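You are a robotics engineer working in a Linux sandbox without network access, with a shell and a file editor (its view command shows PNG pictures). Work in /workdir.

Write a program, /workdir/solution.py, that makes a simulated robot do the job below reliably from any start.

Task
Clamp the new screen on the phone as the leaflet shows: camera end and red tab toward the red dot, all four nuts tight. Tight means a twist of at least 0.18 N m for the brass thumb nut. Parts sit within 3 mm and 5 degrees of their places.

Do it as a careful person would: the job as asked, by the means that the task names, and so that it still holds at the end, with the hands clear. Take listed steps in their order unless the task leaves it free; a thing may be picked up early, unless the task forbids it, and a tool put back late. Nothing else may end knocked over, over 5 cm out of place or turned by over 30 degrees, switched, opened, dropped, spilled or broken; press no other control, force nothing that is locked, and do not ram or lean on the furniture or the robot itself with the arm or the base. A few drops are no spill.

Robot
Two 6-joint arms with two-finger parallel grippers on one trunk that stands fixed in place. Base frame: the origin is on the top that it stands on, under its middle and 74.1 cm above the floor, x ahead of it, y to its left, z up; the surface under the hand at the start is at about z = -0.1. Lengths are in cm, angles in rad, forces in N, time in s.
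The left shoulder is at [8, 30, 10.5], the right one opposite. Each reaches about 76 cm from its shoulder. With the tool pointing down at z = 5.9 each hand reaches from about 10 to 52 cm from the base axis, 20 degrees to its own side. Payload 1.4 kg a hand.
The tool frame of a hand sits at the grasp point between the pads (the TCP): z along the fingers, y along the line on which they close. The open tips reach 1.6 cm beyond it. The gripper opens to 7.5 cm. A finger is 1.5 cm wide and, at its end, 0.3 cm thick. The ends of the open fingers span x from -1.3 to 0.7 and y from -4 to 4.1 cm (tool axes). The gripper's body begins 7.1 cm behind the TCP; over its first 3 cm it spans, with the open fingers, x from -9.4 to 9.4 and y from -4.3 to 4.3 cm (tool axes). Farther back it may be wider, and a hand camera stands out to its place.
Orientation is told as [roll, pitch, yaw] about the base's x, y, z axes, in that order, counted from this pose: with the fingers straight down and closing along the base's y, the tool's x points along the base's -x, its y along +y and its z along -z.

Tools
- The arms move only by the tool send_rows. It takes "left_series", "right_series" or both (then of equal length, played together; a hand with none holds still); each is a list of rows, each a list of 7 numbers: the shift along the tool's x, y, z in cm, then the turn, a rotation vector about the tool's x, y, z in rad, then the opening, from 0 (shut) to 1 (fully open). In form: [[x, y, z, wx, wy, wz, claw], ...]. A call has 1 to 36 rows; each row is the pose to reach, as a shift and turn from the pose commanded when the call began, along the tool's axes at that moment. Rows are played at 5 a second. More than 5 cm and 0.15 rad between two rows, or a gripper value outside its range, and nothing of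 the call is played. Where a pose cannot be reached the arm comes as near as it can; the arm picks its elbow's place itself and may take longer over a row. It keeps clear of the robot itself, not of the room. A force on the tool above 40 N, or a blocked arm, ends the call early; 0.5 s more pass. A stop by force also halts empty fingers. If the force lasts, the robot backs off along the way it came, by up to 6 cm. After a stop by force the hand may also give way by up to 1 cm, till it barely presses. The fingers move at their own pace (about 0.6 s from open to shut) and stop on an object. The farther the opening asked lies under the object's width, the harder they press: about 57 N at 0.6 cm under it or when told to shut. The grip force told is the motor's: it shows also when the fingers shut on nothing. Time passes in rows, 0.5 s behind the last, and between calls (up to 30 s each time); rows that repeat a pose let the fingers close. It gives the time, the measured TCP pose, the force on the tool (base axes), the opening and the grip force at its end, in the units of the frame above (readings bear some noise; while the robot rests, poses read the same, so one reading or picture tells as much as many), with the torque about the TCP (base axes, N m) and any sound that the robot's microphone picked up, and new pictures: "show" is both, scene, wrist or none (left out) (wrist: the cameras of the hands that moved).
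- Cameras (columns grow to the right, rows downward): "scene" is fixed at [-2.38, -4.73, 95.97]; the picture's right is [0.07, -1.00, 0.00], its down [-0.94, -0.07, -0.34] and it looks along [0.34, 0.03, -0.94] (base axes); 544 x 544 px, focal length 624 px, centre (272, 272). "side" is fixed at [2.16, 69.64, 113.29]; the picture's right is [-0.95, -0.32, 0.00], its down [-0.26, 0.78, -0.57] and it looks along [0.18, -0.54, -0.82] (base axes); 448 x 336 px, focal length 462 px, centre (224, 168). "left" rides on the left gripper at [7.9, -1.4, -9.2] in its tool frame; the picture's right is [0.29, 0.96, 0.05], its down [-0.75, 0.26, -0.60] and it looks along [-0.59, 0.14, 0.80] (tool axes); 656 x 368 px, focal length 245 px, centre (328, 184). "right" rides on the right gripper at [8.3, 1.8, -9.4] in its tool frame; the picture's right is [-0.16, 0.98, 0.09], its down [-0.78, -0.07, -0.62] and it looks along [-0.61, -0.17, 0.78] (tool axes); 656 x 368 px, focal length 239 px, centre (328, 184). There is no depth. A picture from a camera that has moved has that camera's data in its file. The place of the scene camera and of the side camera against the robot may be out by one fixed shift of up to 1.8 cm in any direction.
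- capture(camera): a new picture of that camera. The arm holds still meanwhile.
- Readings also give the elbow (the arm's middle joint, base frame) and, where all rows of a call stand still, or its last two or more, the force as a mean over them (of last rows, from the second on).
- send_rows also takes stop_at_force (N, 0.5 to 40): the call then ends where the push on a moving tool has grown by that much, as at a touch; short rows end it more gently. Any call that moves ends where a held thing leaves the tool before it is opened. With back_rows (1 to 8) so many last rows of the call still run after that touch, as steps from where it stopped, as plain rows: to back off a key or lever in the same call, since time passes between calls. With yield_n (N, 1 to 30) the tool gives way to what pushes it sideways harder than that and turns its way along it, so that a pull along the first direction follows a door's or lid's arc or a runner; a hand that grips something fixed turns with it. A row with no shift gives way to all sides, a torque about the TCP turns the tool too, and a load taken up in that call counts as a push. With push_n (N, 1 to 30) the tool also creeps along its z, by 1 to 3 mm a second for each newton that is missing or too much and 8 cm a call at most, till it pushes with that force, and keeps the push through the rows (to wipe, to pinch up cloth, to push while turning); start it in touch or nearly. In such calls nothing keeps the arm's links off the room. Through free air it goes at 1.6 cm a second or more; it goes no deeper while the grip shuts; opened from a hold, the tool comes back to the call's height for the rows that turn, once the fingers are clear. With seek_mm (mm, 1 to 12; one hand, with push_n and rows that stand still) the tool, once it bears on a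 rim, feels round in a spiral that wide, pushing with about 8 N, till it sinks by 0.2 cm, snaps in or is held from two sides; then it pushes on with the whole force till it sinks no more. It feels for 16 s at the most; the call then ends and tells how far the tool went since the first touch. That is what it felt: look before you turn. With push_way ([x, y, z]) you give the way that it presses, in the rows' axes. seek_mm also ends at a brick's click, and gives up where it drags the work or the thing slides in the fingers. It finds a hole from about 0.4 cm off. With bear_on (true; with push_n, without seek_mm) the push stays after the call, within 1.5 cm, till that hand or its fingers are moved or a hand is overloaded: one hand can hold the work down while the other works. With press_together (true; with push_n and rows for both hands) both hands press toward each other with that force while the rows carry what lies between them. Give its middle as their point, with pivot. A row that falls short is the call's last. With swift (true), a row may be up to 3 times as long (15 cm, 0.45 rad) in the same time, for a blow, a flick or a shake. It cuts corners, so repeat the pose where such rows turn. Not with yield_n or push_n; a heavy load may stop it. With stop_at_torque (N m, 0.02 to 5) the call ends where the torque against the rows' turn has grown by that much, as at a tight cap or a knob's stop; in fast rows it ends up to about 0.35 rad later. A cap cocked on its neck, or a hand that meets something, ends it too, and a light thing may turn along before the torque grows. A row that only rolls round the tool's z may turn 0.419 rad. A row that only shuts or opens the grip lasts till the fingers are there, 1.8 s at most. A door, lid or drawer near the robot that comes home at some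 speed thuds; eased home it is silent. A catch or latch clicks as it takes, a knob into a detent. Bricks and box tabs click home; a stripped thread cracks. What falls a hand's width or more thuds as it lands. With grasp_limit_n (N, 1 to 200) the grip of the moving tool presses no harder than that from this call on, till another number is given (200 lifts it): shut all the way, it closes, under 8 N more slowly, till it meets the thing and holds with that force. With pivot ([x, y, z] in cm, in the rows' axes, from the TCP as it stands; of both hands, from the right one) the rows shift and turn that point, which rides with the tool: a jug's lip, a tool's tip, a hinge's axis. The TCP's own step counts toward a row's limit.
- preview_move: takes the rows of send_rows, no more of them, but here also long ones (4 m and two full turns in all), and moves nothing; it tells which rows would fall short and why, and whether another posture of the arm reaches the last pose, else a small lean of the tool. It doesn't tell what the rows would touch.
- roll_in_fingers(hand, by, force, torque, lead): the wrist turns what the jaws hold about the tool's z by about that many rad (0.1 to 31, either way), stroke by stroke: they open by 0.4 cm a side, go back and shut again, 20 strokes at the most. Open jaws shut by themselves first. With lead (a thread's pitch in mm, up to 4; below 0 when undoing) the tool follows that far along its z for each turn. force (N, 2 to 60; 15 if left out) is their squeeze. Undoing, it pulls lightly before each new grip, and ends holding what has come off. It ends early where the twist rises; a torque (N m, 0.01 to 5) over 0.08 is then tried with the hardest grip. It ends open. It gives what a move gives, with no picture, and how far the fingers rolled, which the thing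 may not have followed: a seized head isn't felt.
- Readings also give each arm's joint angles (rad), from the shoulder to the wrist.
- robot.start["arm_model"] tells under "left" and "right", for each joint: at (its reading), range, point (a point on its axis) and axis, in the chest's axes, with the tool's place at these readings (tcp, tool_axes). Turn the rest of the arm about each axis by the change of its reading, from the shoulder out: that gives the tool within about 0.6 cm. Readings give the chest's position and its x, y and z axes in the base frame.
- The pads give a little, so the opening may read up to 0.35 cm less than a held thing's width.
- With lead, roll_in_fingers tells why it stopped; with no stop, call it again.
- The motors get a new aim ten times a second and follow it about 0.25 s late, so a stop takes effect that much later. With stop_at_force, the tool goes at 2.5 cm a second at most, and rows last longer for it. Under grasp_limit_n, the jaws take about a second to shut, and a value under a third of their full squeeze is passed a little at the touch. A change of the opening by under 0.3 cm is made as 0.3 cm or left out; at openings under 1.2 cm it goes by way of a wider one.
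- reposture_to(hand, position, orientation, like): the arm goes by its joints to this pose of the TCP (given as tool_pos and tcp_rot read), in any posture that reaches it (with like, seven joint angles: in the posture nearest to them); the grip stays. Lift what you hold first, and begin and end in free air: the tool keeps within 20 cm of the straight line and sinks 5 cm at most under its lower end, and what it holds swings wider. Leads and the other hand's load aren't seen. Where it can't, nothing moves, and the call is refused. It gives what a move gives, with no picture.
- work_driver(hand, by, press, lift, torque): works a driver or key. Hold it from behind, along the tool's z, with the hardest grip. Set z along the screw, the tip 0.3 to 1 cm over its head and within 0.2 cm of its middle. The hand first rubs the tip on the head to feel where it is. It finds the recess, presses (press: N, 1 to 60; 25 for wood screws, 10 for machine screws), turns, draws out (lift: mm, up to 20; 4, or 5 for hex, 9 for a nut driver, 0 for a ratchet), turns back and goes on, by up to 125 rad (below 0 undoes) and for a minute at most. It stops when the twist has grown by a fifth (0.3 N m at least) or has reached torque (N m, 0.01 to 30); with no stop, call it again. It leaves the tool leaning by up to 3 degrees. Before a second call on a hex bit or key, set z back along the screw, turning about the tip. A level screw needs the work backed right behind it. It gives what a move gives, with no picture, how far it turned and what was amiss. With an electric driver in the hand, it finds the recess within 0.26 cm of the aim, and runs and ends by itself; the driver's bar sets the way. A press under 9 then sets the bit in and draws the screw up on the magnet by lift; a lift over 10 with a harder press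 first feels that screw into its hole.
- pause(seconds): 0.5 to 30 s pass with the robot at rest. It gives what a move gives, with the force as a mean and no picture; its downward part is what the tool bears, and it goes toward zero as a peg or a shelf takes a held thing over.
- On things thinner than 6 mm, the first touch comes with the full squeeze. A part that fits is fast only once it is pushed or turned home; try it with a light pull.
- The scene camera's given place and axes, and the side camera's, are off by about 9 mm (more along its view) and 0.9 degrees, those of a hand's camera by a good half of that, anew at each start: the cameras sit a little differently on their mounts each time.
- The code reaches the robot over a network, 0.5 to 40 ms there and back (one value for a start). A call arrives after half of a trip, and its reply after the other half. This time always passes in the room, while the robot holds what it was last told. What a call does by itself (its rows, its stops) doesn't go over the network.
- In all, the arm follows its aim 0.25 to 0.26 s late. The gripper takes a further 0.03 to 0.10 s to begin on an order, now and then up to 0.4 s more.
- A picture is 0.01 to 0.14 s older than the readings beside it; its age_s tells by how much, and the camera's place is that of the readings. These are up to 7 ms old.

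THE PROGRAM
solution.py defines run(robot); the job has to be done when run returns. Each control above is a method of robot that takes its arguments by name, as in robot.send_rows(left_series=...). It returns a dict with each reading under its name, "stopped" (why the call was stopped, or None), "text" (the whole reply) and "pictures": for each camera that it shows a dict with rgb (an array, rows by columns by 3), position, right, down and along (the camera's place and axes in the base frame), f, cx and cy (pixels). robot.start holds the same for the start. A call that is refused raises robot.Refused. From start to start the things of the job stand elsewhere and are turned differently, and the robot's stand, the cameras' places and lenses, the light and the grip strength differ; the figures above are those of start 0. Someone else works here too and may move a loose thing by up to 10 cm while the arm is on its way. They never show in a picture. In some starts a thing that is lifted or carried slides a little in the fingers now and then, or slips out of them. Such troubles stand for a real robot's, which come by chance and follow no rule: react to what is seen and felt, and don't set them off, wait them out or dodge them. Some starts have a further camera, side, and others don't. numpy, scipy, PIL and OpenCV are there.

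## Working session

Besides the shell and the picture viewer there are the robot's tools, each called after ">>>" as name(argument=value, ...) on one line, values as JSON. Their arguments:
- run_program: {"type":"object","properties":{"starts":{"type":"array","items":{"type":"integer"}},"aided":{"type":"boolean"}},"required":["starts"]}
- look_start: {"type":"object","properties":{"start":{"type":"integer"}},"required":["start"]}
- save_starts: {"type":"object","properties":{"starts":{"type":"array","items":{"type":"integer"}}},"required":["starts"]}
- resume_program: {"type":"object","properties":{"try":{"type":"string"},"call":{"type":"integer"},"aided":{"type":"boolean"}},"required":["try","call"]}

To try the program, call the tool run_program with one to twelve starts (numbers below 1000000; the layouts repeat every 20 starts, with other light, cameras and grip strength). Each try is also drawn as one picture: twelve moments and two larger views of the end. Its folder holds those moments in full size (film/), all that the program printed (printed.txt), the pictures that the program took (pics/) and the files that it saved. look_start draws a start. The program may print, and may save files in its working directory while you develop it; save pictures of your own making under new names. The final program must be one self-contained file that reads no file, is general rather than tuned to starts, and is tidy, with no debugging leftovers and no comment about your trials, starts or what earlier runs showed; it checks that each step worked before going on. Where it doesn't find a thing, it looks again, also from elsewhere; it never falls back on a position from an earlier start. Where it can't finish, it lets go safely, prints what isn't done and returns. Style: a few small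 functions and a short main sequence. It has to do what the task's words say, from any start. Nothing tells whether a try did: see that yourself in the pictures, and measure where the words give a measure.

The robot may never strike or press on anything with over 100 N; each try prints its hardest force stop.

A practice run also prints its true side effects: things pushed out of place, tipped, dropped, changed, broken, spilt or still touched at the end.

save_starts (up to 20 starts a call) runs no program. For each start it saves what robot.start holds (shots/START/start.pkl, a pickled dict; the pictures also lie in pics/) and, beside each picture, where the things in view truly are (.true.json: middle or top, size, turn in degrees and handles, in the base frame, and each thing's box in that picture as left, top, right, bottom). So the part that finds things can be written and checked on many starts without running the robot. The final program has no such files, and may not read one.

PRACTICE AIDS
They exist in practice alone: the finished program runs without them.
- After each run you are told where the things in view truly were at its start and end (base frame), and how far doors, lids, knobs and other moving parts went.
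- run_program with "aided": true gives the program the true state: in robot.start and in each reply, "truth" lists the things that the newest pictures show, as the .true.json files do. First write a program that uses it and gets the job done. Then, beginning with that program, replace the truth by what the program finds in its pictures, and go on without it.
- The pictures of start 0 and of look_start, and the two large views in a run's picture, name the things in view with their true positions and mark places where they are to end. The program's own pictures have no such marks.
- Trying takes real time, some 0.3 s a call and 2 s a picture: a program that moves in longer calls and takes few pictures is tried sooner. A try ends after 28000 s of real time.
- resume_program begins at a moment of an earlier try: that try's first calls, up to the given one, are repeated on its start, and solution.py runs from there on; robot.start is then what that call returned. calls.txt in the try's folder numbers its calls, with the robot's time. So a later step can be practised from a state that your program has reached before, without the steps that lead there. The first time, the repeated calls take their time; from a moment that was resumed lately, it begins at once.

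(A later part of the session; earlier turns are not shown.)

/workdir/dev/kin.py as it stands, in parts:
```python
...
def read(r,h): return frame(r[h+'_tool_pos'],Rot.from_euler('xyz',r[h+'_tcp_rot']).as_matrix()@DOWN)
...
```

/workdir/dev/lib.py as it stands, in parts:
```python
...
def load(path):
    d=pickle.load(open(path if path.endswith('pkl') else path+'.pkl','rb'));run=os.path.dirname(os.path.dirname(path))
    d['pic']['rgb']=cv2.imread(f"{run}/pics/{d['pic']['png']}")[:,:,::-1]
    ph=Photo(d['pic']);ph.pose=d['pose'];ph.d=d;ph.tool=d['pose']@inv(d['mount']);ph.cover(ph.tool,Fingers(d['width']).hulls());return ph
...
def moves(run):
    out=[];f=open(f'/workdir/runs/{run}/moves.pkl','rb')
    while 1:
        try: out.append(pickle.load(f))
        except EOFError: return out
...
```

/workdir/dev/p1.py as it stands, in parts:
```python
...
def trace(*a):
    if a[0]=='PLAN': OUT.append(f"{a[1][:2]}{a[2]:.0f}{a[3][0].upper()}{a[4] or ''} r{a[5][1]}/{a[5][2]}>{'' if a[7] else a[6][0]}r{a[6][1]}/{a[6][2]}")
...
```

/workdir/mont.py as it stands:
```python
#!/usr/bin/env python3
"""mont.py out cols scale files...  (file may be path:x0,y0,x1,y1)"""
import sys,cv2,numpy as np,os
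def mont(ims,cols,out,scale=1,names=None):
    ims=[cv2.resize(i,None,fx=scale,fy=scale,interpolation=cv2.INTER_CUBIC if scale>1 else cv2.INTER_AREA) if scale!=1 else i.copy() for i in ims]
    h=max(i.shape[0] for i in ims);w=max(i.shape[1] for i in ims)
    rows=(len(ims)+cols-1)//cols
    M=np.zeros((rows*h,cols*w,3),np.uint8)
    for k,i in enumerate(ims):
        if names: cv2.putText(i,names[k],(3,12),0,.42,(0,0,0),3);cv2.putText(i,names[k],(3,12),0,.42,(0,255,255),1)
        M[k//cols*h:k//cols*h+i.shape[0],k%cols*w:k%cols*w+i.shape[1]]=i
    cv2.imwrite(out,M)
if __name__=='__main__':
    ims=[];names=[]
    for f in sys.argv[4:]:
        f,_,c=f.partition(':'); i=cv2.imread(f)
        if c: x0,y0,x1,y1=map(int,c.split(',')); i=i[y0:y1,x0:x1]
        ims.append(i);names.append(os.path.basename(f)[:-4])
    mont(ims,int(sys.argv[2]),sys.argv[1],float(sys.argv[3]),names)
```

```bash
cd /workdir && cat src/30_vision.py src/35_finder.py; cat dev/trace.py dev/skip.py; grep -n "PLAN plate" -A60 runs/035_start83/trace.txt | sed -E 's/ +/ /g; s/\[ /[/g' | cut -c1-200 | head -75
```

```text
# ---------------------------------------------------------------- fitting shapes to pictures

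Fit = namedtuple("Fit", "pose share count")     # edge points that were met: their share in the worst direction, their count


def tones(colour):
    red, green, blue = np.moveaxis(np.maximum(colour, 0), -1, 0)
    total = red + green + blue + 30
    return np.stack([(green - np.maximum(red, blue)) / total / 0.06, (red - np.maximum(green, blue)) / total / 0.1,
                     (red - blue) / total / 0.15] + 2 * [np.log(red + 20) / 0.15] + 3 * [-np.log(total) / 0.25])


class Photo:
    """A picture, the pose of its camera, and a mask of what is covered by the hand."""

    def __init__(self, picture):
        self.rgb = cv2.GaussianBlur(np.asarray(picture["rgb"], np.float32), (0, 0), 0.7)
        self.focal, self.centre = picture["f"], np.array([picture["cx"], picture["cy"]]) - 0.5
        axes = np.transpose([picture["right"], picture["down"], picture["along"]])
        self.pose = frame(picture["position"], Rotation.from_matrix(axes).as_rotvec())
        self.covered = np.ones(self.rgb.shape[:2], np.uint8)
        self.covered[4:-4, 4:-4] = 0
        self.tones = tones(self.rgb)

    def pixels(self, points):
        return points[..., :2] / np.maximum(points[..., 2:], 0.5) * self.focal + self.centre

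    def index(self, pixels):
        height, width = self.covered.shape
        return (np.clip(pixels[..., 1] + 0.5, 0, height - 1).astype(int),
                np.clip(pixels[..., 0] + 0.5, 0, width - 1).astype(int))

    def cover(self, pose, hulls):
        for points in hulls:
            hull = cv2.convexHull(self.pixels(apply(inv(self.pose) @ pose, points)).round().astype(np.int32))
            cv2.fillConvexPoly(self.covered, hull, 1)
            cv2.polylines(self.covered, [hull], True, 1, 6)

    def cover_balls(self, balls):
        centres = apply(inv(self.pose), balls[:, :3])
        for (x, y), radius in zip(self.pixels(centres), balls[:, 3] * self.focal / centres[:, 2]):
            cv2.circle(self.covered, (int(x), int(y)), int(abs(radius)), 1, -1)

    def outline(self, solids, view):
        """Points, pixels, outward normals and tones of the solids' edges; view is their pose in the camera."""
        rows = visible_edges(solids, inv(view)[:3, 3])
        at, ahead, inside = (self.pixels(apply(view, rows[:, :3] + 0.01 * step))
                             for step in (0, rows[:, 3:6], rows[:, 6:9]))
        normal = (ahead - at)[:, ::-1] * [1, -1]
        normal *= (-np.sign(((inside - at) * normal).sum(1)) / (norm(normal, axis=1) + 1e-12))[:, None]
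        return rows[:, :3], at, normal, rows[:, 9].astype(int)

    def nearest_edges(self, at, normal, tone, reach):
        """How far along each normal the picture has an edge of the right tone, and how clear it is."""
        steps = np.arange(-reach - 2.5, reach + 2.6, 0.5)
        lines, aside = at[:, None] + steps[:, None] * normal[:, None], (normal[:, ::-1] * [0.7, -0.7])[:, None]
        colour = sum(cv2.remap(self.rgb, (lines + k * aside).astype(np.float32), None, cv2.INTER_CUBIC,
                               borderMode=cv2.BORDER_REPLICATE) for k in (-1, 1)) / 2
        each = np.arange(len(at))
        level = tones(colour)[tone, each]
        right_way = np.clip(level[:, 2:-8] - level[:, 8:-2] + LENIENCE[tone, None], GLARE[tone, None], 1)
        slope, steps = norm(colour[:, 6:-4] - colour[:, 4:-6], axis=2), steps[6:-6]
        before, here, after = slope[:, :-2], slope[:, 1:-1], slope[:, 2:]
        clear = (here >= before) * (here > after) * (here > 4) * right_way[:, 1:-1] * here / (here + 15)
        best = each, (clear * np.exp(-0.8 * (steps / reach) ** 2)).argmax(1)
        between = np.clip((after - before) / np.maximum(2 * here - before - after, 1e-3), -1, 1) / 4
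        return (steps + between)[best], clear[best] * (clear[best] > 0.15)

    def slide(self, solids, view, span):
        """The view, shifted by up to span to where the tones suit the outline best."""
        points, _, normal, tone = self.outline(solids, view)
        some = np.flatnonzero(tone != ANY)
        some = some[::len(some) // 150 + 1]
        points, normal, tone = apply(view, points[some]), normal[some], tone[some]
        across = np.linspace(-span, span, 21)
        ray = points.mean(0) / norm(points.mean(0))
        shifts = np.array([[x, y, 0] + d * ray for x, y, d in product(across, across, (-1, -0.5, 0, 0.5, 1))])
        at = self.pixels(points + shifts[:, None])
        gap = 1.5 + 0.05 * span * self.focal / points[:, 2].mean()
        inner, outer = (self.tones[(tone, *self.index(at + way * gap * normal))] for way in (-1, 1))
        score = (np.clip(inner - outer, -1, 1) * (self.covered[self.index(at)] == 0)).mean(1)
        return frame(shifts[np.argmax(score - 0.03 * norm(shifts, axis=1) / span)]) @ view

    def search(self, solids, guess, scale, doubt, span):
        """The best of several fits that begin up to span from the guess."""
        best, view = Fit(guess, 0.0, 0), scaled(inv(self.pose) @ guess, 1 / scale)
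        for turn in (0, 1, -1):
            start = self.slide(solids, self.slide(solids, view @ frame(turn=turn * doubt[5] * UP), span), 0.6)
            best = max(best, self.fit(solids, guess, scale, doubt, start), key=lambda fit: fit.share)
            if best.share > 0.8:
                break
        return best

    def fit(self, solids, guess, scale, doubt, view=None, reaches=(8, 5, 3, 2, 2)):
        """The pose of the solids, near a guess that has these six standard deviations."""
        start = scaled(inv(self.pose) @ guess, 1 / scale)
        view = start if view is None else view
        firmness = 1 / np.square(doubt)
        for reach in reaches:
            outline = self.outline(solids, view)
            seen = (self.covered[self.index(outline[1])] == 0) & (apply(view, outline[0])[:, 2] > 2)
            if seen.sum() < 10:
                return Fit(guess, 0.0, 0)
            points, at, normal, tone = (values[seen] for values in outline)
            off, clear = self.nearest_edges(at, normal, tone, reach)
            rays = apply(view, points)
            pull = (np.c_[normal, -(normal * rays[:, :2]).sum(1) / rays[:, 2]] * self.focal / rays[:, 2:]) @ view[:3, :3]
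            rates, step, moved = np.c_[pull, np.cross(points, pull)], np.zeros(6), difference(start, view)
            for width in (1, 0.6, 0.35, 0.25, 0.25):
                weighted = rates.T * clear / (1 + ((off - rates @ step) / (width * reach)) ** 2) ** 2 / (0.4 * reach) ** 2
                step = np.linalg.solve(weighted @ rates + np.diag(firmness), weighted @ off - firmness * moved)
            view = view @ frame(step[:3], step[3:])
        met = (clear > 0) & (abs(off - rates @ step) < 1)
        trace_fit(self, at + (rates @ step)[:, None] * normal, met)  #DEV
        shares = np.linalg.eigvals(np.linalg.solve(normal.T @ normal + np.eye(2), normal[met].T @ normal[met]))
        return Fit(self.pose @ scaled(view, scale), shares.real.min(), met.sum())


# ---------------------------------------------------------------- looking for things

def sweep(photo, kind, middle, span, scale):
    """Level poses round a middle where the picture shows every group of probes, with their scores, the best first."""
    signs, yaws, step = kind.signs, kind.yaws, 0.25 if kind.ways else 0.12
    size, rim = int(2 * span / step / scale), int((norm(np.vstack(signs)[:, :2], axis=1).max() + 2) / step)
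    grid = np.dstack([*np.mgrid[-rim:size + rim, -rim:size + rim] - size / 2, np.zeros((size + 2 * rim,) * 2)]) * step

    @cache
    def layer(height, tone):
        at = photo.pixels(apply(inv(photo.pose), middle + (grid + height * UP) * scale)).astype(np.float32)
        shown = np.where(photo.covered, np.nan, photo.tones[int(tone)])
        return cv2.remap(shown, at, None, cv2.INTER_LINEAR, borderValue=np.nan)

    def contrast(row, turn):
        ends = (apply(turn, [row[:3] - row[3:6], row[:3] + row[3:6]]) / step + rim + 0.5).astype(int)
        inner, outer = (layer(row[2], row[6])[i:i + size, j:j + size] for i, j, _ in ends)
        return cv2.patchNaNs(np.clip(abs(inner - outer) if row[6] == ANY else inner - outer, -1, 1), 0.1)

    scores = np.ones((len(yaws), size, size), np.float32)
    for (score, yaw), rows in product(zip(scores, yaws), signs):
        score *= np.maximum(sum(contrast(row, frame(turn=yaw * UP)) for row in rows) / len(rows), 0)
    best, found = scores.max(0) ** (1 / len(signs)), []
    for _ in range(16):
        i, j = np.unravel_index(cv2.blur(best, (3, 3)).argmax(), best.shape)
        yaw = yaws[sum(np.roll(scores[:, i, j], k) / (1 + 3 * abs(k)) for k in range(-5, 6)).argmax()]
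        found.append((best[i, j], frame(middle + grid[i + rim, j + rim] * scale, yaw * UP)))
        cv2.circle(best, (int(j), int(i)), int(2 / step), 0, -1)
    return found


import pickle, os, time
np.set_printoptions(precision=2, suppress=True, linewidth=200)
TR = dict(n=0, log=None, robot=None, last=None, calls=0, t=0)
def trace(*a):
    if TR['log'] is None: TR['log'] = open('trace.txt', 'w')
    print(f"[{TR['calls']} {TR['t']:.0f}s]", *[round(float(x), 3) if isinstance(x, (float, np.floating)) else x for x in a], file=TR['log'], flush=True)
def trace_move(arm):
    r = arm.reply; TR['t'] = r['t']
    if TR['t'] > TR.get('cap', 2600): raise SystemError('dev time cap')
    with open('moves.pkl', 'ab') as f: pickle.dump((TR['calls'], arm.side, arm.aim, arm.joints, r[arm.side + '_ft_force'], r[arm.side + '_torque'], arm.chain(arm.joints)), f)
    trace('  mv', arm.side[0], arm.pose()[:3, 3], 'lag', ((arm.aim - arm.joints) * 1000).round().astype(int), 'F', r[arm.side + '_ft_force'], 'w', arm.width, r[arm.side + '_grasp_force'],
          [(k, v) for k, v in r.items() if not k.startswith(('left_', 'right_', 'chest', 'text', 'truth', 'pictures')) and 'joints allow' not in k and k != 't' and v] or '')
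def trace_photo(arm, photo):
    os.makedirs('dbg', exist_ok=True)
    photo.name = f"dbg/{TR['calls']:04d}_{arm.side[0] if arm else 's'}"
    if not arm: pickle.dump(dict(pic=TR["last"], pose=photo.pose, covered=np.packbits(photo.covered)), open(photo.name + ".pkl", "wb"))
    if arm: pickle.dump(dict(pic=TR['last'], pose=photo.pose, mount=arm.mount, width=arm.width, joints=arm.joints, offset=arm.offset, side=arm.side, state=TR['survey'].state if TR.get('survey') else None), open(photo.name + '.pkl', 'wb'))
def trace_fit(photo, at, met):
    if not hasattr(photo, 'name'): return
    if not hasattr(photo, 'im'):
        im = np.clip(photo.rgb[:, :, ::-1], 0, 255).astype(np.uint8)
        photo.im = cv2.resize(im, None, fx=2, fy=2, interpolation=cv2.INTER_CUBIC)
    for p, g in zip(at, met):
        cv2.circle(photo.im, tuple((np.clip((p + .5) * 2 - .5, -99, 3000) * 4).round().astype(int).tolist()), 3, (255, 0, 255) if g else (0, 255, 255), -1, cv2.LINE_AA, 2)
    cv2.imwrite(photo.name + '.jpg', photo.im, [cv2.IMWRITE_JPEG_QUALITY, 88])
class Spy:
    def __init__(s, robot): s.r = robot; s.start = robot.start; s.Refused = robot.Refused; s.truth = robot.start.get('truth'); TR['robot'] = s
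    def __getattr__(s, name):
        def call(**k):
            r = getattr(s.r, name)(**k); TR['calls'] += 1
            if r.get('pictures'):
                p = list(r['pictures'].values())[0]
                TR['last'] = dict(p, rgb=None, png=sorted(os.listdir('pics'), key=lambda f: (int(f.split('_')[0]), f.endswith('png')))[-1])
                s.truth = r.get('truth')
            return r
        return call
def true(name):
    return [(t['centre'], t['yaw'], t['tilt']) for t in (TR['robot'].truth or []) if name in t['name'].split()]
MM = np.array([10, 10, 10, 1e3, 1e3, 1e3])
def near(kind, pose):
    return sorted(true(states(kind)[0].name), key=lambda t: norm(t[0] - pose[:3, 3]))[:1]
TR.update(skip=True, cap=1400)
531:[405 428s] PLAN plate 3.612 left 0 ([44.5, 3.3], 47, -1.0) ([26.0, 5.4], 32, 1.0) (0, 0, 2.6)
532-[406 435s] mv r [30.15 -35.11 11.67] lag [-4 8 -22 10 -14 18] F [-2.8, 0.8, -1.0] w 2.43 0.1 
533-[406 435s] detour -0.143 1.5 [array([23.1 , 52.17, 10.73])]
534-[407 440s] mv l [25.82 5.29 12.95] lag [0 6 -12 11 12 8] F [-1.6, 2.2, -0.7] w 2.05 0.1 
535-[408 440s] base 0.81 153
536-[408 440s] survey miss [0.73 -0.1 -0.09 0.45 -1.55 2.49]
537-[409 441s] mv l [25.92 5.15 10.31] lag [-2 12 19 -14 8 7] F [-0.2, -1.0, 1.4] w 2.05 0.0 
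538-[410 441s] base 0.789 138
539-[410 441s] survey miss [-0.13 0.16 0.07 -1.63 -1.17 0.65]
540-[411 445s] mv l [44.28 3.22 7.81] lag [-6 26 -19 16 -8 -8] F [-7.3, 4.6, -2.0] w 3.23 0.1 
541-[412 445s] see plate 0.948 191 [0.95] [-1.57 2.92 1.92 5.11 3.29 50.65] [([44.8, 3.3, 1.4], -88.0, 0)]
542-[413 447s] mv l [44.69 3.36 5.94] lag [-8 16 4 1 12 12] F [-7.3, 4.4, -1.4] w 3.23 0.1 
543-[414 447s] see plate 0.97 175 [0.97] [-0.31 -0.81 -0.42 -1.27 1.48 -1.03] [([44.8, 3.3, 1.4], -88.0, 0)]
544-[415 450s] mv l [44.76 3.42 3.57] lag [-9 26 21 -18 12 14] F [-0.6, -0.7, 1.5] w 3.23 0.0 
545-[416 451s] mv l [44.59 3.56 2.74] lag [-9 25 16 -19 11 16] F [-2.2, 0.1, 2.1] w 3.23 0.0 
546-[416 451s] down [-0.55 0.97 -1.23 -3.73 -4.59 -2.79]
547-[417 452s] mv l [44.65 3.55 2.7 ] lag [-6 13 10 -8 9 8] F [0.8, -1.1, 1.5] w 1.48 51.8 
548-[418 454s] mv l [44.43 3.7 3.95] lag [3 -76 32 -11 6 -7] F [4.7, -3.8, -2.3] w 1.48 51.3 
549-[419 454s] held 0.912 135 [0.9 -0.04 0.22 3.19 1.78 0.96] 1.385 [([44.6, 3.4, 2.7], -88.0, 0)]
550-[420 458s] mv l [37.47 3.81 12.58] lag [52 12 73 341 -258 202] F [20.9, 0.7, 9.0] w 1.52 54.5 
551-[421 458s] held 0.855 136 [0.52 0.11 -0.38 -8.41 -17.64 -38.64] 1.422 [([37.4, 4.1, 11.2], -4.0, 27)]
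552-[421 458s] off [128.42 -26.11 60.82 -85.62 -501.27 -131.03]
553-[422 466s] mv l [28.69 4.89 8.93] lag [20 1 33 113 -107 69] F [9.4, -0.9, 1.9] w 1.48 51.9 
554-[423 466s] held 0.846 135 [0.18 -0.08 -0.01 4.9 -4.24 32.95] 1.385 [([28.8, 5.0, 7.7], 3.0, 8)]
555-[423 466s] off [32.22 -7.15 20.58 -23.62 -141.09 -7.25]
556-[423 466s] trim [0. 13.6 0. 97.81 -95.53 15.79]
557-[424 467s] mv l [28.7 4.86 8.76] lag [21 1 26 116 -104 29] F [7.7, -0.4, 0.8] w 1.48 51.5 
558-[424 467s] trim [0. 8.36 0. 99.45 -95.39 10.29]
559-[425 468s] mv l [28.68 4.88 8.75] lag [21 0 26 107 -106 29] F [5.0, 1.2, -1.4] w 1.48 51.8 
560-[425 468s] trim [0. 8.01 0. 98.31 -95.74 10.84]
561-[426 469s] mv l [28.68 4.89 8.75] lag [21 1 26 107 -105 30] F [6.3, -0.3, -0.6] w 1.48 51.9 
562-[426 469s] trim [0. 8.03 0. 98.19 -95.93 10.82]
563-[427 470s] mv l [28.68 4.89 8.75] lag [21 1 26 107 -105 30] F [7.4, -1.0, -1.2] w 1.48 51.7 
564-[427 470s] trim [-0. 8.03 0. 98.17 -95.96 10.81]
565-[428 470s] mv l [28.68 4.89 8.75] lag [21 1 26 107 -105 30] F [7.0, -0.1, -0.3] w 1.48 51.6 
566-[428 470s] trim [0. 8.03 0. 98.17 -95.96 10.81]
567-[429 471s] mv l [28.68 4.89 8.75] lag [21 1 26 107 -105 30] F [7.4, 0.3, 0.2] w 1.48 51.7 
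568-[429 471s] trim [0. 8.03 0. 98.17 -95.96 10.81]
569-[430 472s] mv l [28.68 4.89 8.75] lag [21 1 26 107 -105 30] F [7.5, -0.6, 0.0] w 1.48 51.7 
570-[430 472s] trim [0. 8.03 0. 98.17 -95.96 10.81]
571-[431 473s] mv l [28.68 4.89 8.75] lag [21 1 26 107 -105 30] F [6.3, -0.8, 0.4] w 1.48 51.4 
572-[432 474s] mv l [28.68 4.86 8.71] lag [20 26 25 109 -105 29] F [5.8, 0.6, 2.5] w 1.48 51.9 
573-[432 474s] DIP [32.12 -7.52 0.32 -24.89 -140.62 -2.95]
574-[433 476s] mv l [28.8 4.98 8.83] lag [-9 41 -6 20 -39 -10] F [-3.7, 2.9, 1.8] w 1.48 51.3 
575-[434 477s] mv l [28.8 4.98 8.86] lag [-7 43 3 10 -30 -8] F [-2.9, 3.7, 3.1] w 1.48 51.6 
576-[435 478s] mv l [28.77 4.97 8.87] lag [7 43 17 -19 -31 12] F [-0.3, 2.6, 5.7] w 1.48 51.2 
577-[435 478s] sink 1.95 1.806
578-[436 479s] mv l [26.63 5.32 9.34] lag [7 -46 14 11 -22 12] F [3.6, -3.0, -2.7] w 1.48 51.4 
579-[437 479s] held 0.857 136 [-0.04 0.04 0.01 0.56 -2.04 1.75] 1.385 [([26.9, 5.3, 8.1], 3.0, 3)]
580-[437 479s] off [9.13 -0.33 24.27 19.98 -43.92 -7.41]
581-[438 481s] mv l [25.81 5.37 9. ] lag [-12 -42 6 -3 -32 10] F [3.7, -3.5, -2.3] w 1.48 51.7 
582-[439 481s] held 0.895 137 [0.09 -0.02 -0.01 0.16 0.99 -0.07] 1.385 [([26.0, 5.3, 7.8], 3.0, 1)]
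583-[439 481s] off [0.38 0.03 20.82 -5.22 -17.71 -2.44]
584-[439 481s] trim [-0. 10.43 0. 3.63 -7.81 2.46]
585-[440 482s] mv l [25.86 5.51 9.04] lag [-6 -37 2 14 -27 10] F [2.6, -4.2, -1.5] w 1.48 51.4 
586-[440 482s] trim [0. 12.48 0. 0.43 -15.05 -3.01]
587-[441 483s] mv l [25.79 5.53 9.06] lag [-6 -35 0 13 -35 10] F [3.3, -2.8, -3.6] w 1.48 51.8 
588-[441 483s] trim [0. 12.64 0. -1.87 -13.1 -2.84]
589-[442 484s] mv l [25.79 5.53 9.06] lag [-6 -35 0 13 -35 10] F [2.1, -2.9, -4.2] w 1.48 52.0 
590-[442 484s] trim [0. 12.64 0. -1.87 -13.03 -2.84]
591-[443 484s] mv l [25.79 5.53 9.06] lag [-6 -35 0 13 -35 10] F [3.5, -2.5, -3.3] w 1.48 51.8 
```

```bash
cd /workdir && ls runs/035_start83 runs/035_start83/film && ./mont.py v/m.png 2 0.5 runs/035_start83/dbg/0412_l.jpg runs/035_start83/dbg/0419_l.jpg runs/035_start83/dbg/0421_l.jpg runs/035_start83/dbg/0423_l.jpg runs/035_start83/dbg/0410_l.jpg runs/035_start83/dbg/0439_l.jpg; grep -n "^\[44[3-9]\|^\[45" runs/035_start83/trace.txt | sed -E 's/ +/ /g; s/\[ /[/g' | cut -c1-160 | head -30; grep -h "leaflet" runs/035_start83/trace.txt | head
```

```text
runs/035_start83:
calls.txt
dbg
film
film.png
moves.pkl
pics
printed.txt
solution.py
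trace.txt

runs/035_start83/film:
00_0s.png
01_36s.png
02_67s.png
03_112s.png
04_170s.png
05_256s.png
06_347s.png
07_429s.png
08_525s.png
09_588s.png
10_665s.png
11_757s.png
591:[443 484s] mv l [25.79 5.53 9.06] lag [-6 -35 0 13 -35 10] F [3.5, -2.5, -3.3] w 1.48 51.8 
592:[443 484s] trim [-0. 12.64 0. -1.87 -13.03 -2.84]
593:[444 485s] mv l [25.79 5.53 9.06] lag [-6 -35 0 13 -35 10] F [3.4, -2.6, -3.6] w 1.48 51.5 
594:[444 485s] trim [-0. 12.64 0. -1.87 -13.03 -2.84]
595:[445 486s] mv l [25.79 5.53 9.06] lag [-6 -35 0 13 -35 10] F [2.3, -2.2, -2.8] w 1.48 51.8 
596:[445 486s] trim [0. 12.64 0. -1.87 -13.03 -2.84]
597:[446 487s] mv l [25.79 5.53 9.06] lag [-6 -35 0 13 -35 10] F [2.9, -2.9, -2.8] w 1.48 51.9 
598:[446 487s] trim [0. 12.64 0. -1.87 -13.03 -2.84]
599:[447 488s] mv l [25.79 5.53 9.06] lag [-6 -35 0 13 -35 10] F [2.8, -3.0, -2.3] w 1.48 52.1 
600:[448 490s] mv l [25.68 5.4 8.18] lag [-7 8 -1 17 -27 8] F [-0.4, 1.2, -2.4] w 1.48 51.2 
601:[448 490s] DIP [-0.01 0.78 -5.51 6.5 9.51 4.09]
602:[449 490s] mv l [25.82 5.35 7.42] lag [6 -23 6 1 6 -11] F [1.8, -1.1, -2.0] w 1.48 52.5 
603:[450 491s] mv l [25.76 5.36 7.04] lag [6 -26 15 -13 -12 -12] F [3.5, -2.8, 0.0] w 1.48 51.7 
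604:[451 492s] mv l [25.61 5.35 7.05] lag [4 -23 19 -19 -12 -14] F [4.4, -3.7, 2.3] w 1.48 52.0 
605:[452 493s] mv l [25.63 5.37 7.03] lag [-7 18 23 -24 -11 -13] F [2.0, -1.6, 5.5] w 1.48 51.4 
606:[452 493s] sink 0.111 1.806
607:[453 494s] mv l [25.63 5.37 6.91] lag [-6 14 5 -5 -9 -8] F [-1.3, 1.9, -0.1] w 2.51 0.1 
608:[454 496s] mv l [25.6 5.47 10.42] lag [2 -23 -22 19 0 0] F [0.4, -0.1, -2.6] w 2.51 0.0 
609:[455 496s] base 0.819 157
610:[455 496s] base2 0.725 27 [0.63 -1.04 -0.01 0.07 -0.03 2.59]
611:[455 496s] survey miss [-0.77 0.75 0.9 2.6 -4.12 2.64]
612:[455 496s] SEATED plate 0.87 167 [-1.46 1.27 0.11] 0.005 [([25.9, 5.4, 5.8], 3.0, 0)]
613:[455 496s] ===== bring nut
614:[456 496s] sweep nut [(1.0, [11.8, -17.7]), (1.0, [26.4, -6.4]), (1.0, [32.6, -7.6]), (1.0, [20.1, 16.2]), (0.7, [27.6, 42.8])]
[3 5s]   sweep leaflet [(1.0, [63.2, 1.0]), (0.65, [69.5, 0.5]), (0.61, [67.2, 1.0]), (0.58, [63.2, 4.0]), (0.57, [63.0, -8.2]), (0.61, [63.0, -4.2]), (0.57, [63.5, 16.2]), (0.55, [61.0, 1.5]), (0.59, [22.8, 20.0]), (0.52, [48.0, 30.2]), (0.52, [62.8, -14.2]), (0.52, [12.8, 3.5]), (0.54, [72.2, 5.2])]
```

View /workdir/v/m.png

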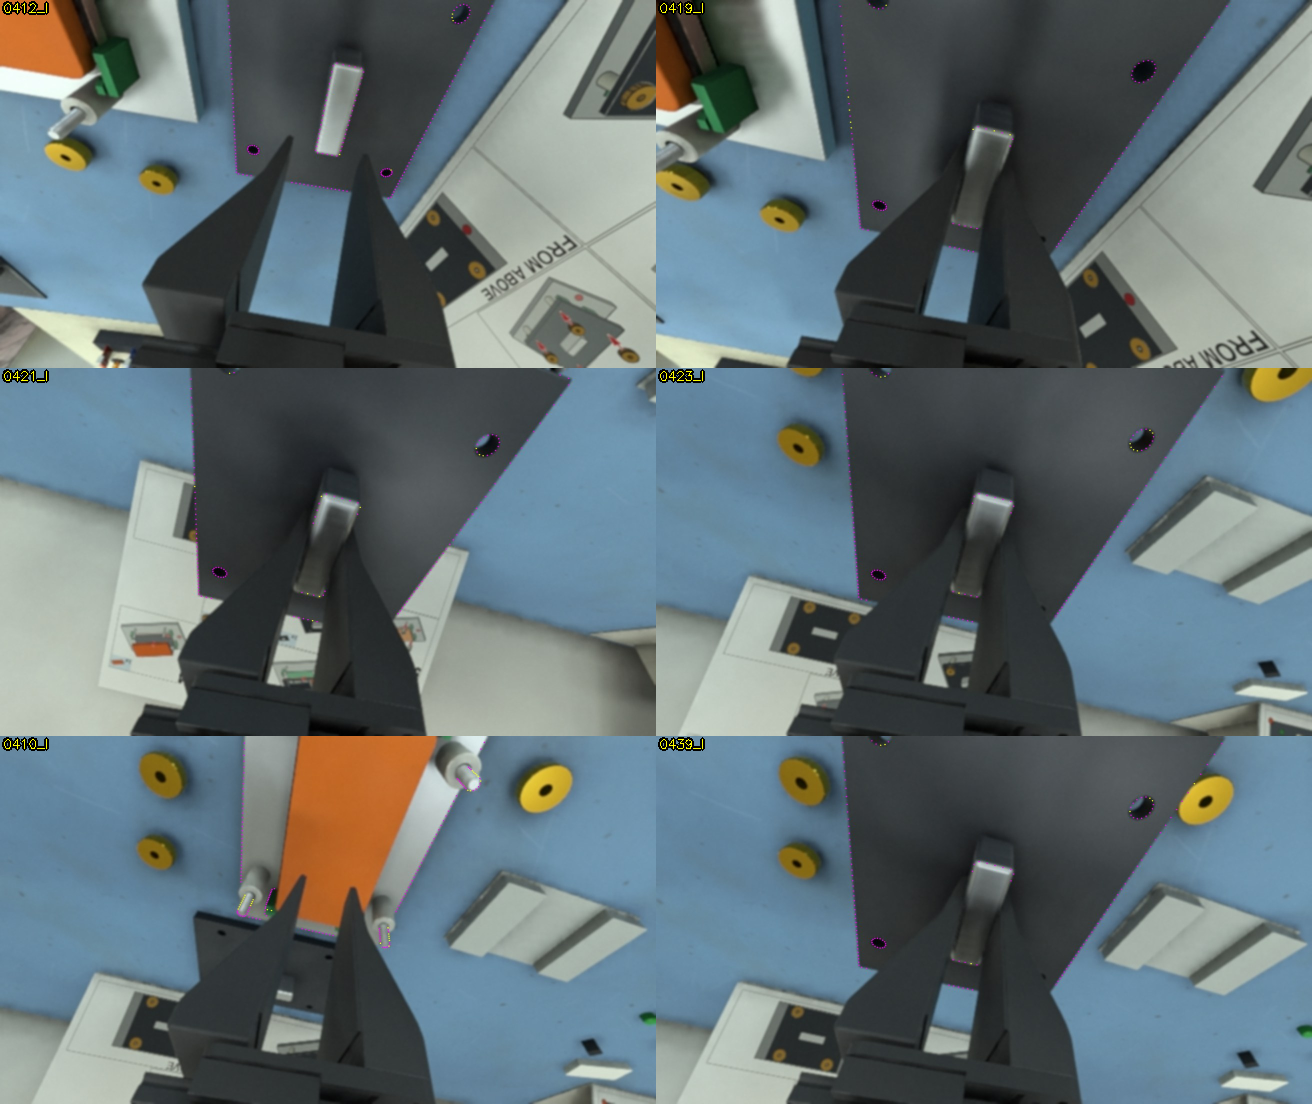

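```bash
cd /workdir && cat > dev/sag.py <<'E'
import glob,pickle,re,numpy as np
np.set_printoptions(precision=2,suppress=True,linewidth=200)
for d in sorted(glob.glob('runs/03[15]_*')+glob.glob('runs/029_*')):
    t=open(d+'/trace.txt').read().split('\n')
    M={}
    with open(d+'/moves.pkl','rb') as f:
        while 1:
            try: m=pickle.load(f);M[m[0]]=m
            except EOFError: break
    sc=[float(l.split()[3]) for l in t if '] scale ' in l]
    on=False;out=[]
    for i,l in enumerate(t):
        if 'PLAN' in l: on='PLAN plate' in l;k=0
        if on and ' held ' in l:
            c=int(t[i-1][1:].split()[0]);m=M.get(c)
            if m is None: continue
            P,J=m[6];Jz=P[2,:3]@J[:3]
            if k<2: out.append(f"lag {((m[2]-m[3])*1e3).round()[1:5]} Jz {Jz[1:5].round()} z {P[2,3]:.1f}")
            if k==1: out.append(re.sub(' +',' ',t[i+1].split('off')[-1])[:24])
            k+=1
    if out: print(d[5:],sc[-1],*out[:3])
E
python3 dev/sag.py
```

```text
029_start44 0.915 lag [-32. -28.  20.  -1.] Jz [-39. -22.   3.   3.] z 4.1 lag [10. -2. -1. -5.] Jz [-20. -21.   4.  -2.] z 8.6  [ -1.09 1.37 27.55 8.63
029_start49 1.095 lag [-43. -39.  32.   1.] Jz [-34. -21.   4.   4.] z 4.4 lag [-22.  -6.  15.   7.] Jz [-24. -21.   4.   3.] z 9.4  [ 3.49 -2.24 21.97 -16.
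029_start54 0.975 lag [ 22. -39.  27.  -1.] Jz [-47. -26.  -1.  -0.] z 5.2 lag [-16.  12. -21.  14.] Jz [-33. -26.  -0.  -1.] z 8.8  [ -3.16 3.54 22.85 36.1
029_start55 0.957 lag [-23. -35.  29.   1.] Jz [-40. -21.   4.   5.] z 5.0 lag [-18.  14.  -5.   5.] Jz [-31. -20.   5.   3.] z 9.3  [ 2.93 1.04 23.11 9.32 
029_start58 1.037 lag [  9. -23.  17.   1.] Jz [-42. -23.   2.   3.] z 5.4 lag [-21.  12.  -4.   8.] Jz [-30. -22.   3.   2.] z 9.4  [ 2.24 0.41 24.44 -19.8
029_start59 1.04 lag [-43. -21.  21.  -1.] Jz [-36. -24.   1.   5.] z 5.2 lag [-7. 10. -7.  5.] Jz [-25. -23.   2.   4.] z 9.9  [ 0.25 0.7 27.53 -17.25
029_start60 0.946 lag [ 12. -16.  17.   0.] Jz [-43. -22.   3.   4.] z 5.5 lag [ -8.  13. -16.   4.] Jz [-29. -23.   2.   4.] z 9.0  [ -0.61 -1.85 25.68 -27
031_start64 0.912 lag [-33. -24.  19.  -2.] Jz [-39. -22.   3.   3.] z 4.0 lag [-3.  5.  0. -3.] Jz [-21. -21.   4.  -2.] z 8.4  [ 1.69 1.88 26.55 8.75 
031_start72 1.002 lag [-13. -43.  24.   1.] Jz [-43. -25.   0.   1.] z 4.8 lag [-17.   9. -14.  14.] Jz [-41. -25.  -0.  -0.] z 10.5  [ -0.39 -5.22 32.07 -10
031_start73 0.947 lag [-43. -24.  24.   1.] Jz [-35. -20.   4.   3.] z 3.8 lag [-22.   2. -12. -10.] Jz [-34. -22.   3.  -4.] z 7.9  [ 2.96 5.83 20.05 35.93
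031_start76 0.98 lag [-36. -29.  28.   3.] Jz [-39. -23.   2.   3.] z 4.2 lag [-11.  11. -14.   9.] Jz [-29. -22.   3.   2.] z 8.9  [ -0.53 -1.43 25.11 -24
031_start77 1.045 lag [-29. -33.  19.  -0.] Jz [-42. -25.  -0.  -5.] z 4.5 lag [-11.   1.   0.  -6.] Jz [-28. -23.   2.  -4.] z 9.2  [ 0.55 -0.08 25.31 -16.
031_start80 0.933 lag [ 14. -18.  21.  -1.] Jz [-43. -22.   3.   4.] z 5.4 lag [-11.   7.  -9.   5.] Jz [-29. -23.   2.   4.] z 8.6  [ -2.73 -1.46 23.29 -28
031_start88 0.956 lag [-36. -32.  30.   3.] Jz [-44. -22.   3.   2.] z 4.2 lag [ 28. -48.  34.   1.] Jz [-40. -22.   3.   1.] z 9.2  [ 2.66 -3.19 26.26 8.16
035_start61 1.034 lag [-19.  -6.  16.   1.] Jz [-40. -21.   4.   3.] z 5.1 lag [-17.  13.  -5.   9.] Jz [-29. -20.   5.   2.] z 9.0  [ 1.46 0.89 24.69 -19.3
035_start66 1.052 lag [-18. -35.  17.  -2.] Jz [-45. -27.  -2.  -4.] z 4.5 lag [-29.   8.  -3.   0.] Jz [-34. -23.   3.   4.] z 9.1  [ -1.29 0.61 22.62 -20.
035_start69 1.071 lag [-44. -29.  27.   3.] Jz [-34. -21.   4.   4.] z 4.9 lag [-21.  10.   7.   6.] Jz [-24. -20.   5.   3.] z 9.6  [ 3.72 1.5 23.5 -51.2 1
035_start70 1.058 lag [-40. -31.  36.   0.] Jz [-36. -22.   3.   3.] z 5.1 lag [-29.   5.   2.   8.] Jz [-31. -22.   3.   2.] z 9.6  [-0.01 -3.08 22.41 17.5
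035_start73 0.947 lag [-44. -19.  21.   1.] Jz [-35. -21.   4.   3.] z 4.1 lag [-16.  -6.  -3.  -4.] Jz [-34. -22.   3.  -4.] z 7.9  [ 0.79 5.1 19.24 31.57 
035_start74 0.962 lag [-19. -19.   8.   3.] Jz [-47. -26.  -1.  -0.] z 5.3 lag [-14.  14. -20.  13.] Jz [-33. -26.  -0.  -1.] z 8.9  [ -3.49 2.31 24.27 31.5
035_start75 0.927 lag [-16. -29.  27.   1.] Jz [-40. -21.   4.   5.] z 5.2 lag [-12.   3.  -2.   5.] Jz [-30. -20.   5.   3.] z 8.9  [ 0.28 1.33 21.13 15.6 
035_start78 1.034 lag [ 13. -35.  25.   2.] Jz [-42. -23.   2.   3.] z 5.7 lag [-18.   2.   1.   9.] Jz [-30. -22.   4.   2.] z 9.3  [ 1.75 -1.16 22.85 -23.
035_start79 1.034 lag [-44. -25.  21.   1.] Jz [-36. -24.   1.   5.] z 5.4 lag [-12.   8.   1.   3.] Jz [-26. -23.   2.   4.] z 9.9  [ 1.19 2.09 25.95 -11.2
035_start82 1.082 lag [ -5. -44.  36.   2.] Jz [-42. -23.   3.   4.] z 4.6 lag [-17.   6.  -5.   1.] Jz [-22. -21.   4.  -3.] z 9.4  [ -0. 1.74 28.64 9.52 1
035_start83 1.05 lag [-76.  32. -11.   6.] Jz [-45. -22.   3.   3.] z 4.0 lag [  12.   73.  341. -258.] Jz [-39. -32.  -7.   1.] z 12.8  [ 128.42 -26.11 60.82 -
035_start88 0.956 lag [-30.   1.  10.   5.] Jz [-44. -22.   3.   2.] z 5.2 lag [17. -9.  9.  3.] Jz [-40. -22.   3.   1.] z 9.5  [ 4.25 -1.26 31.66 6.41
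```

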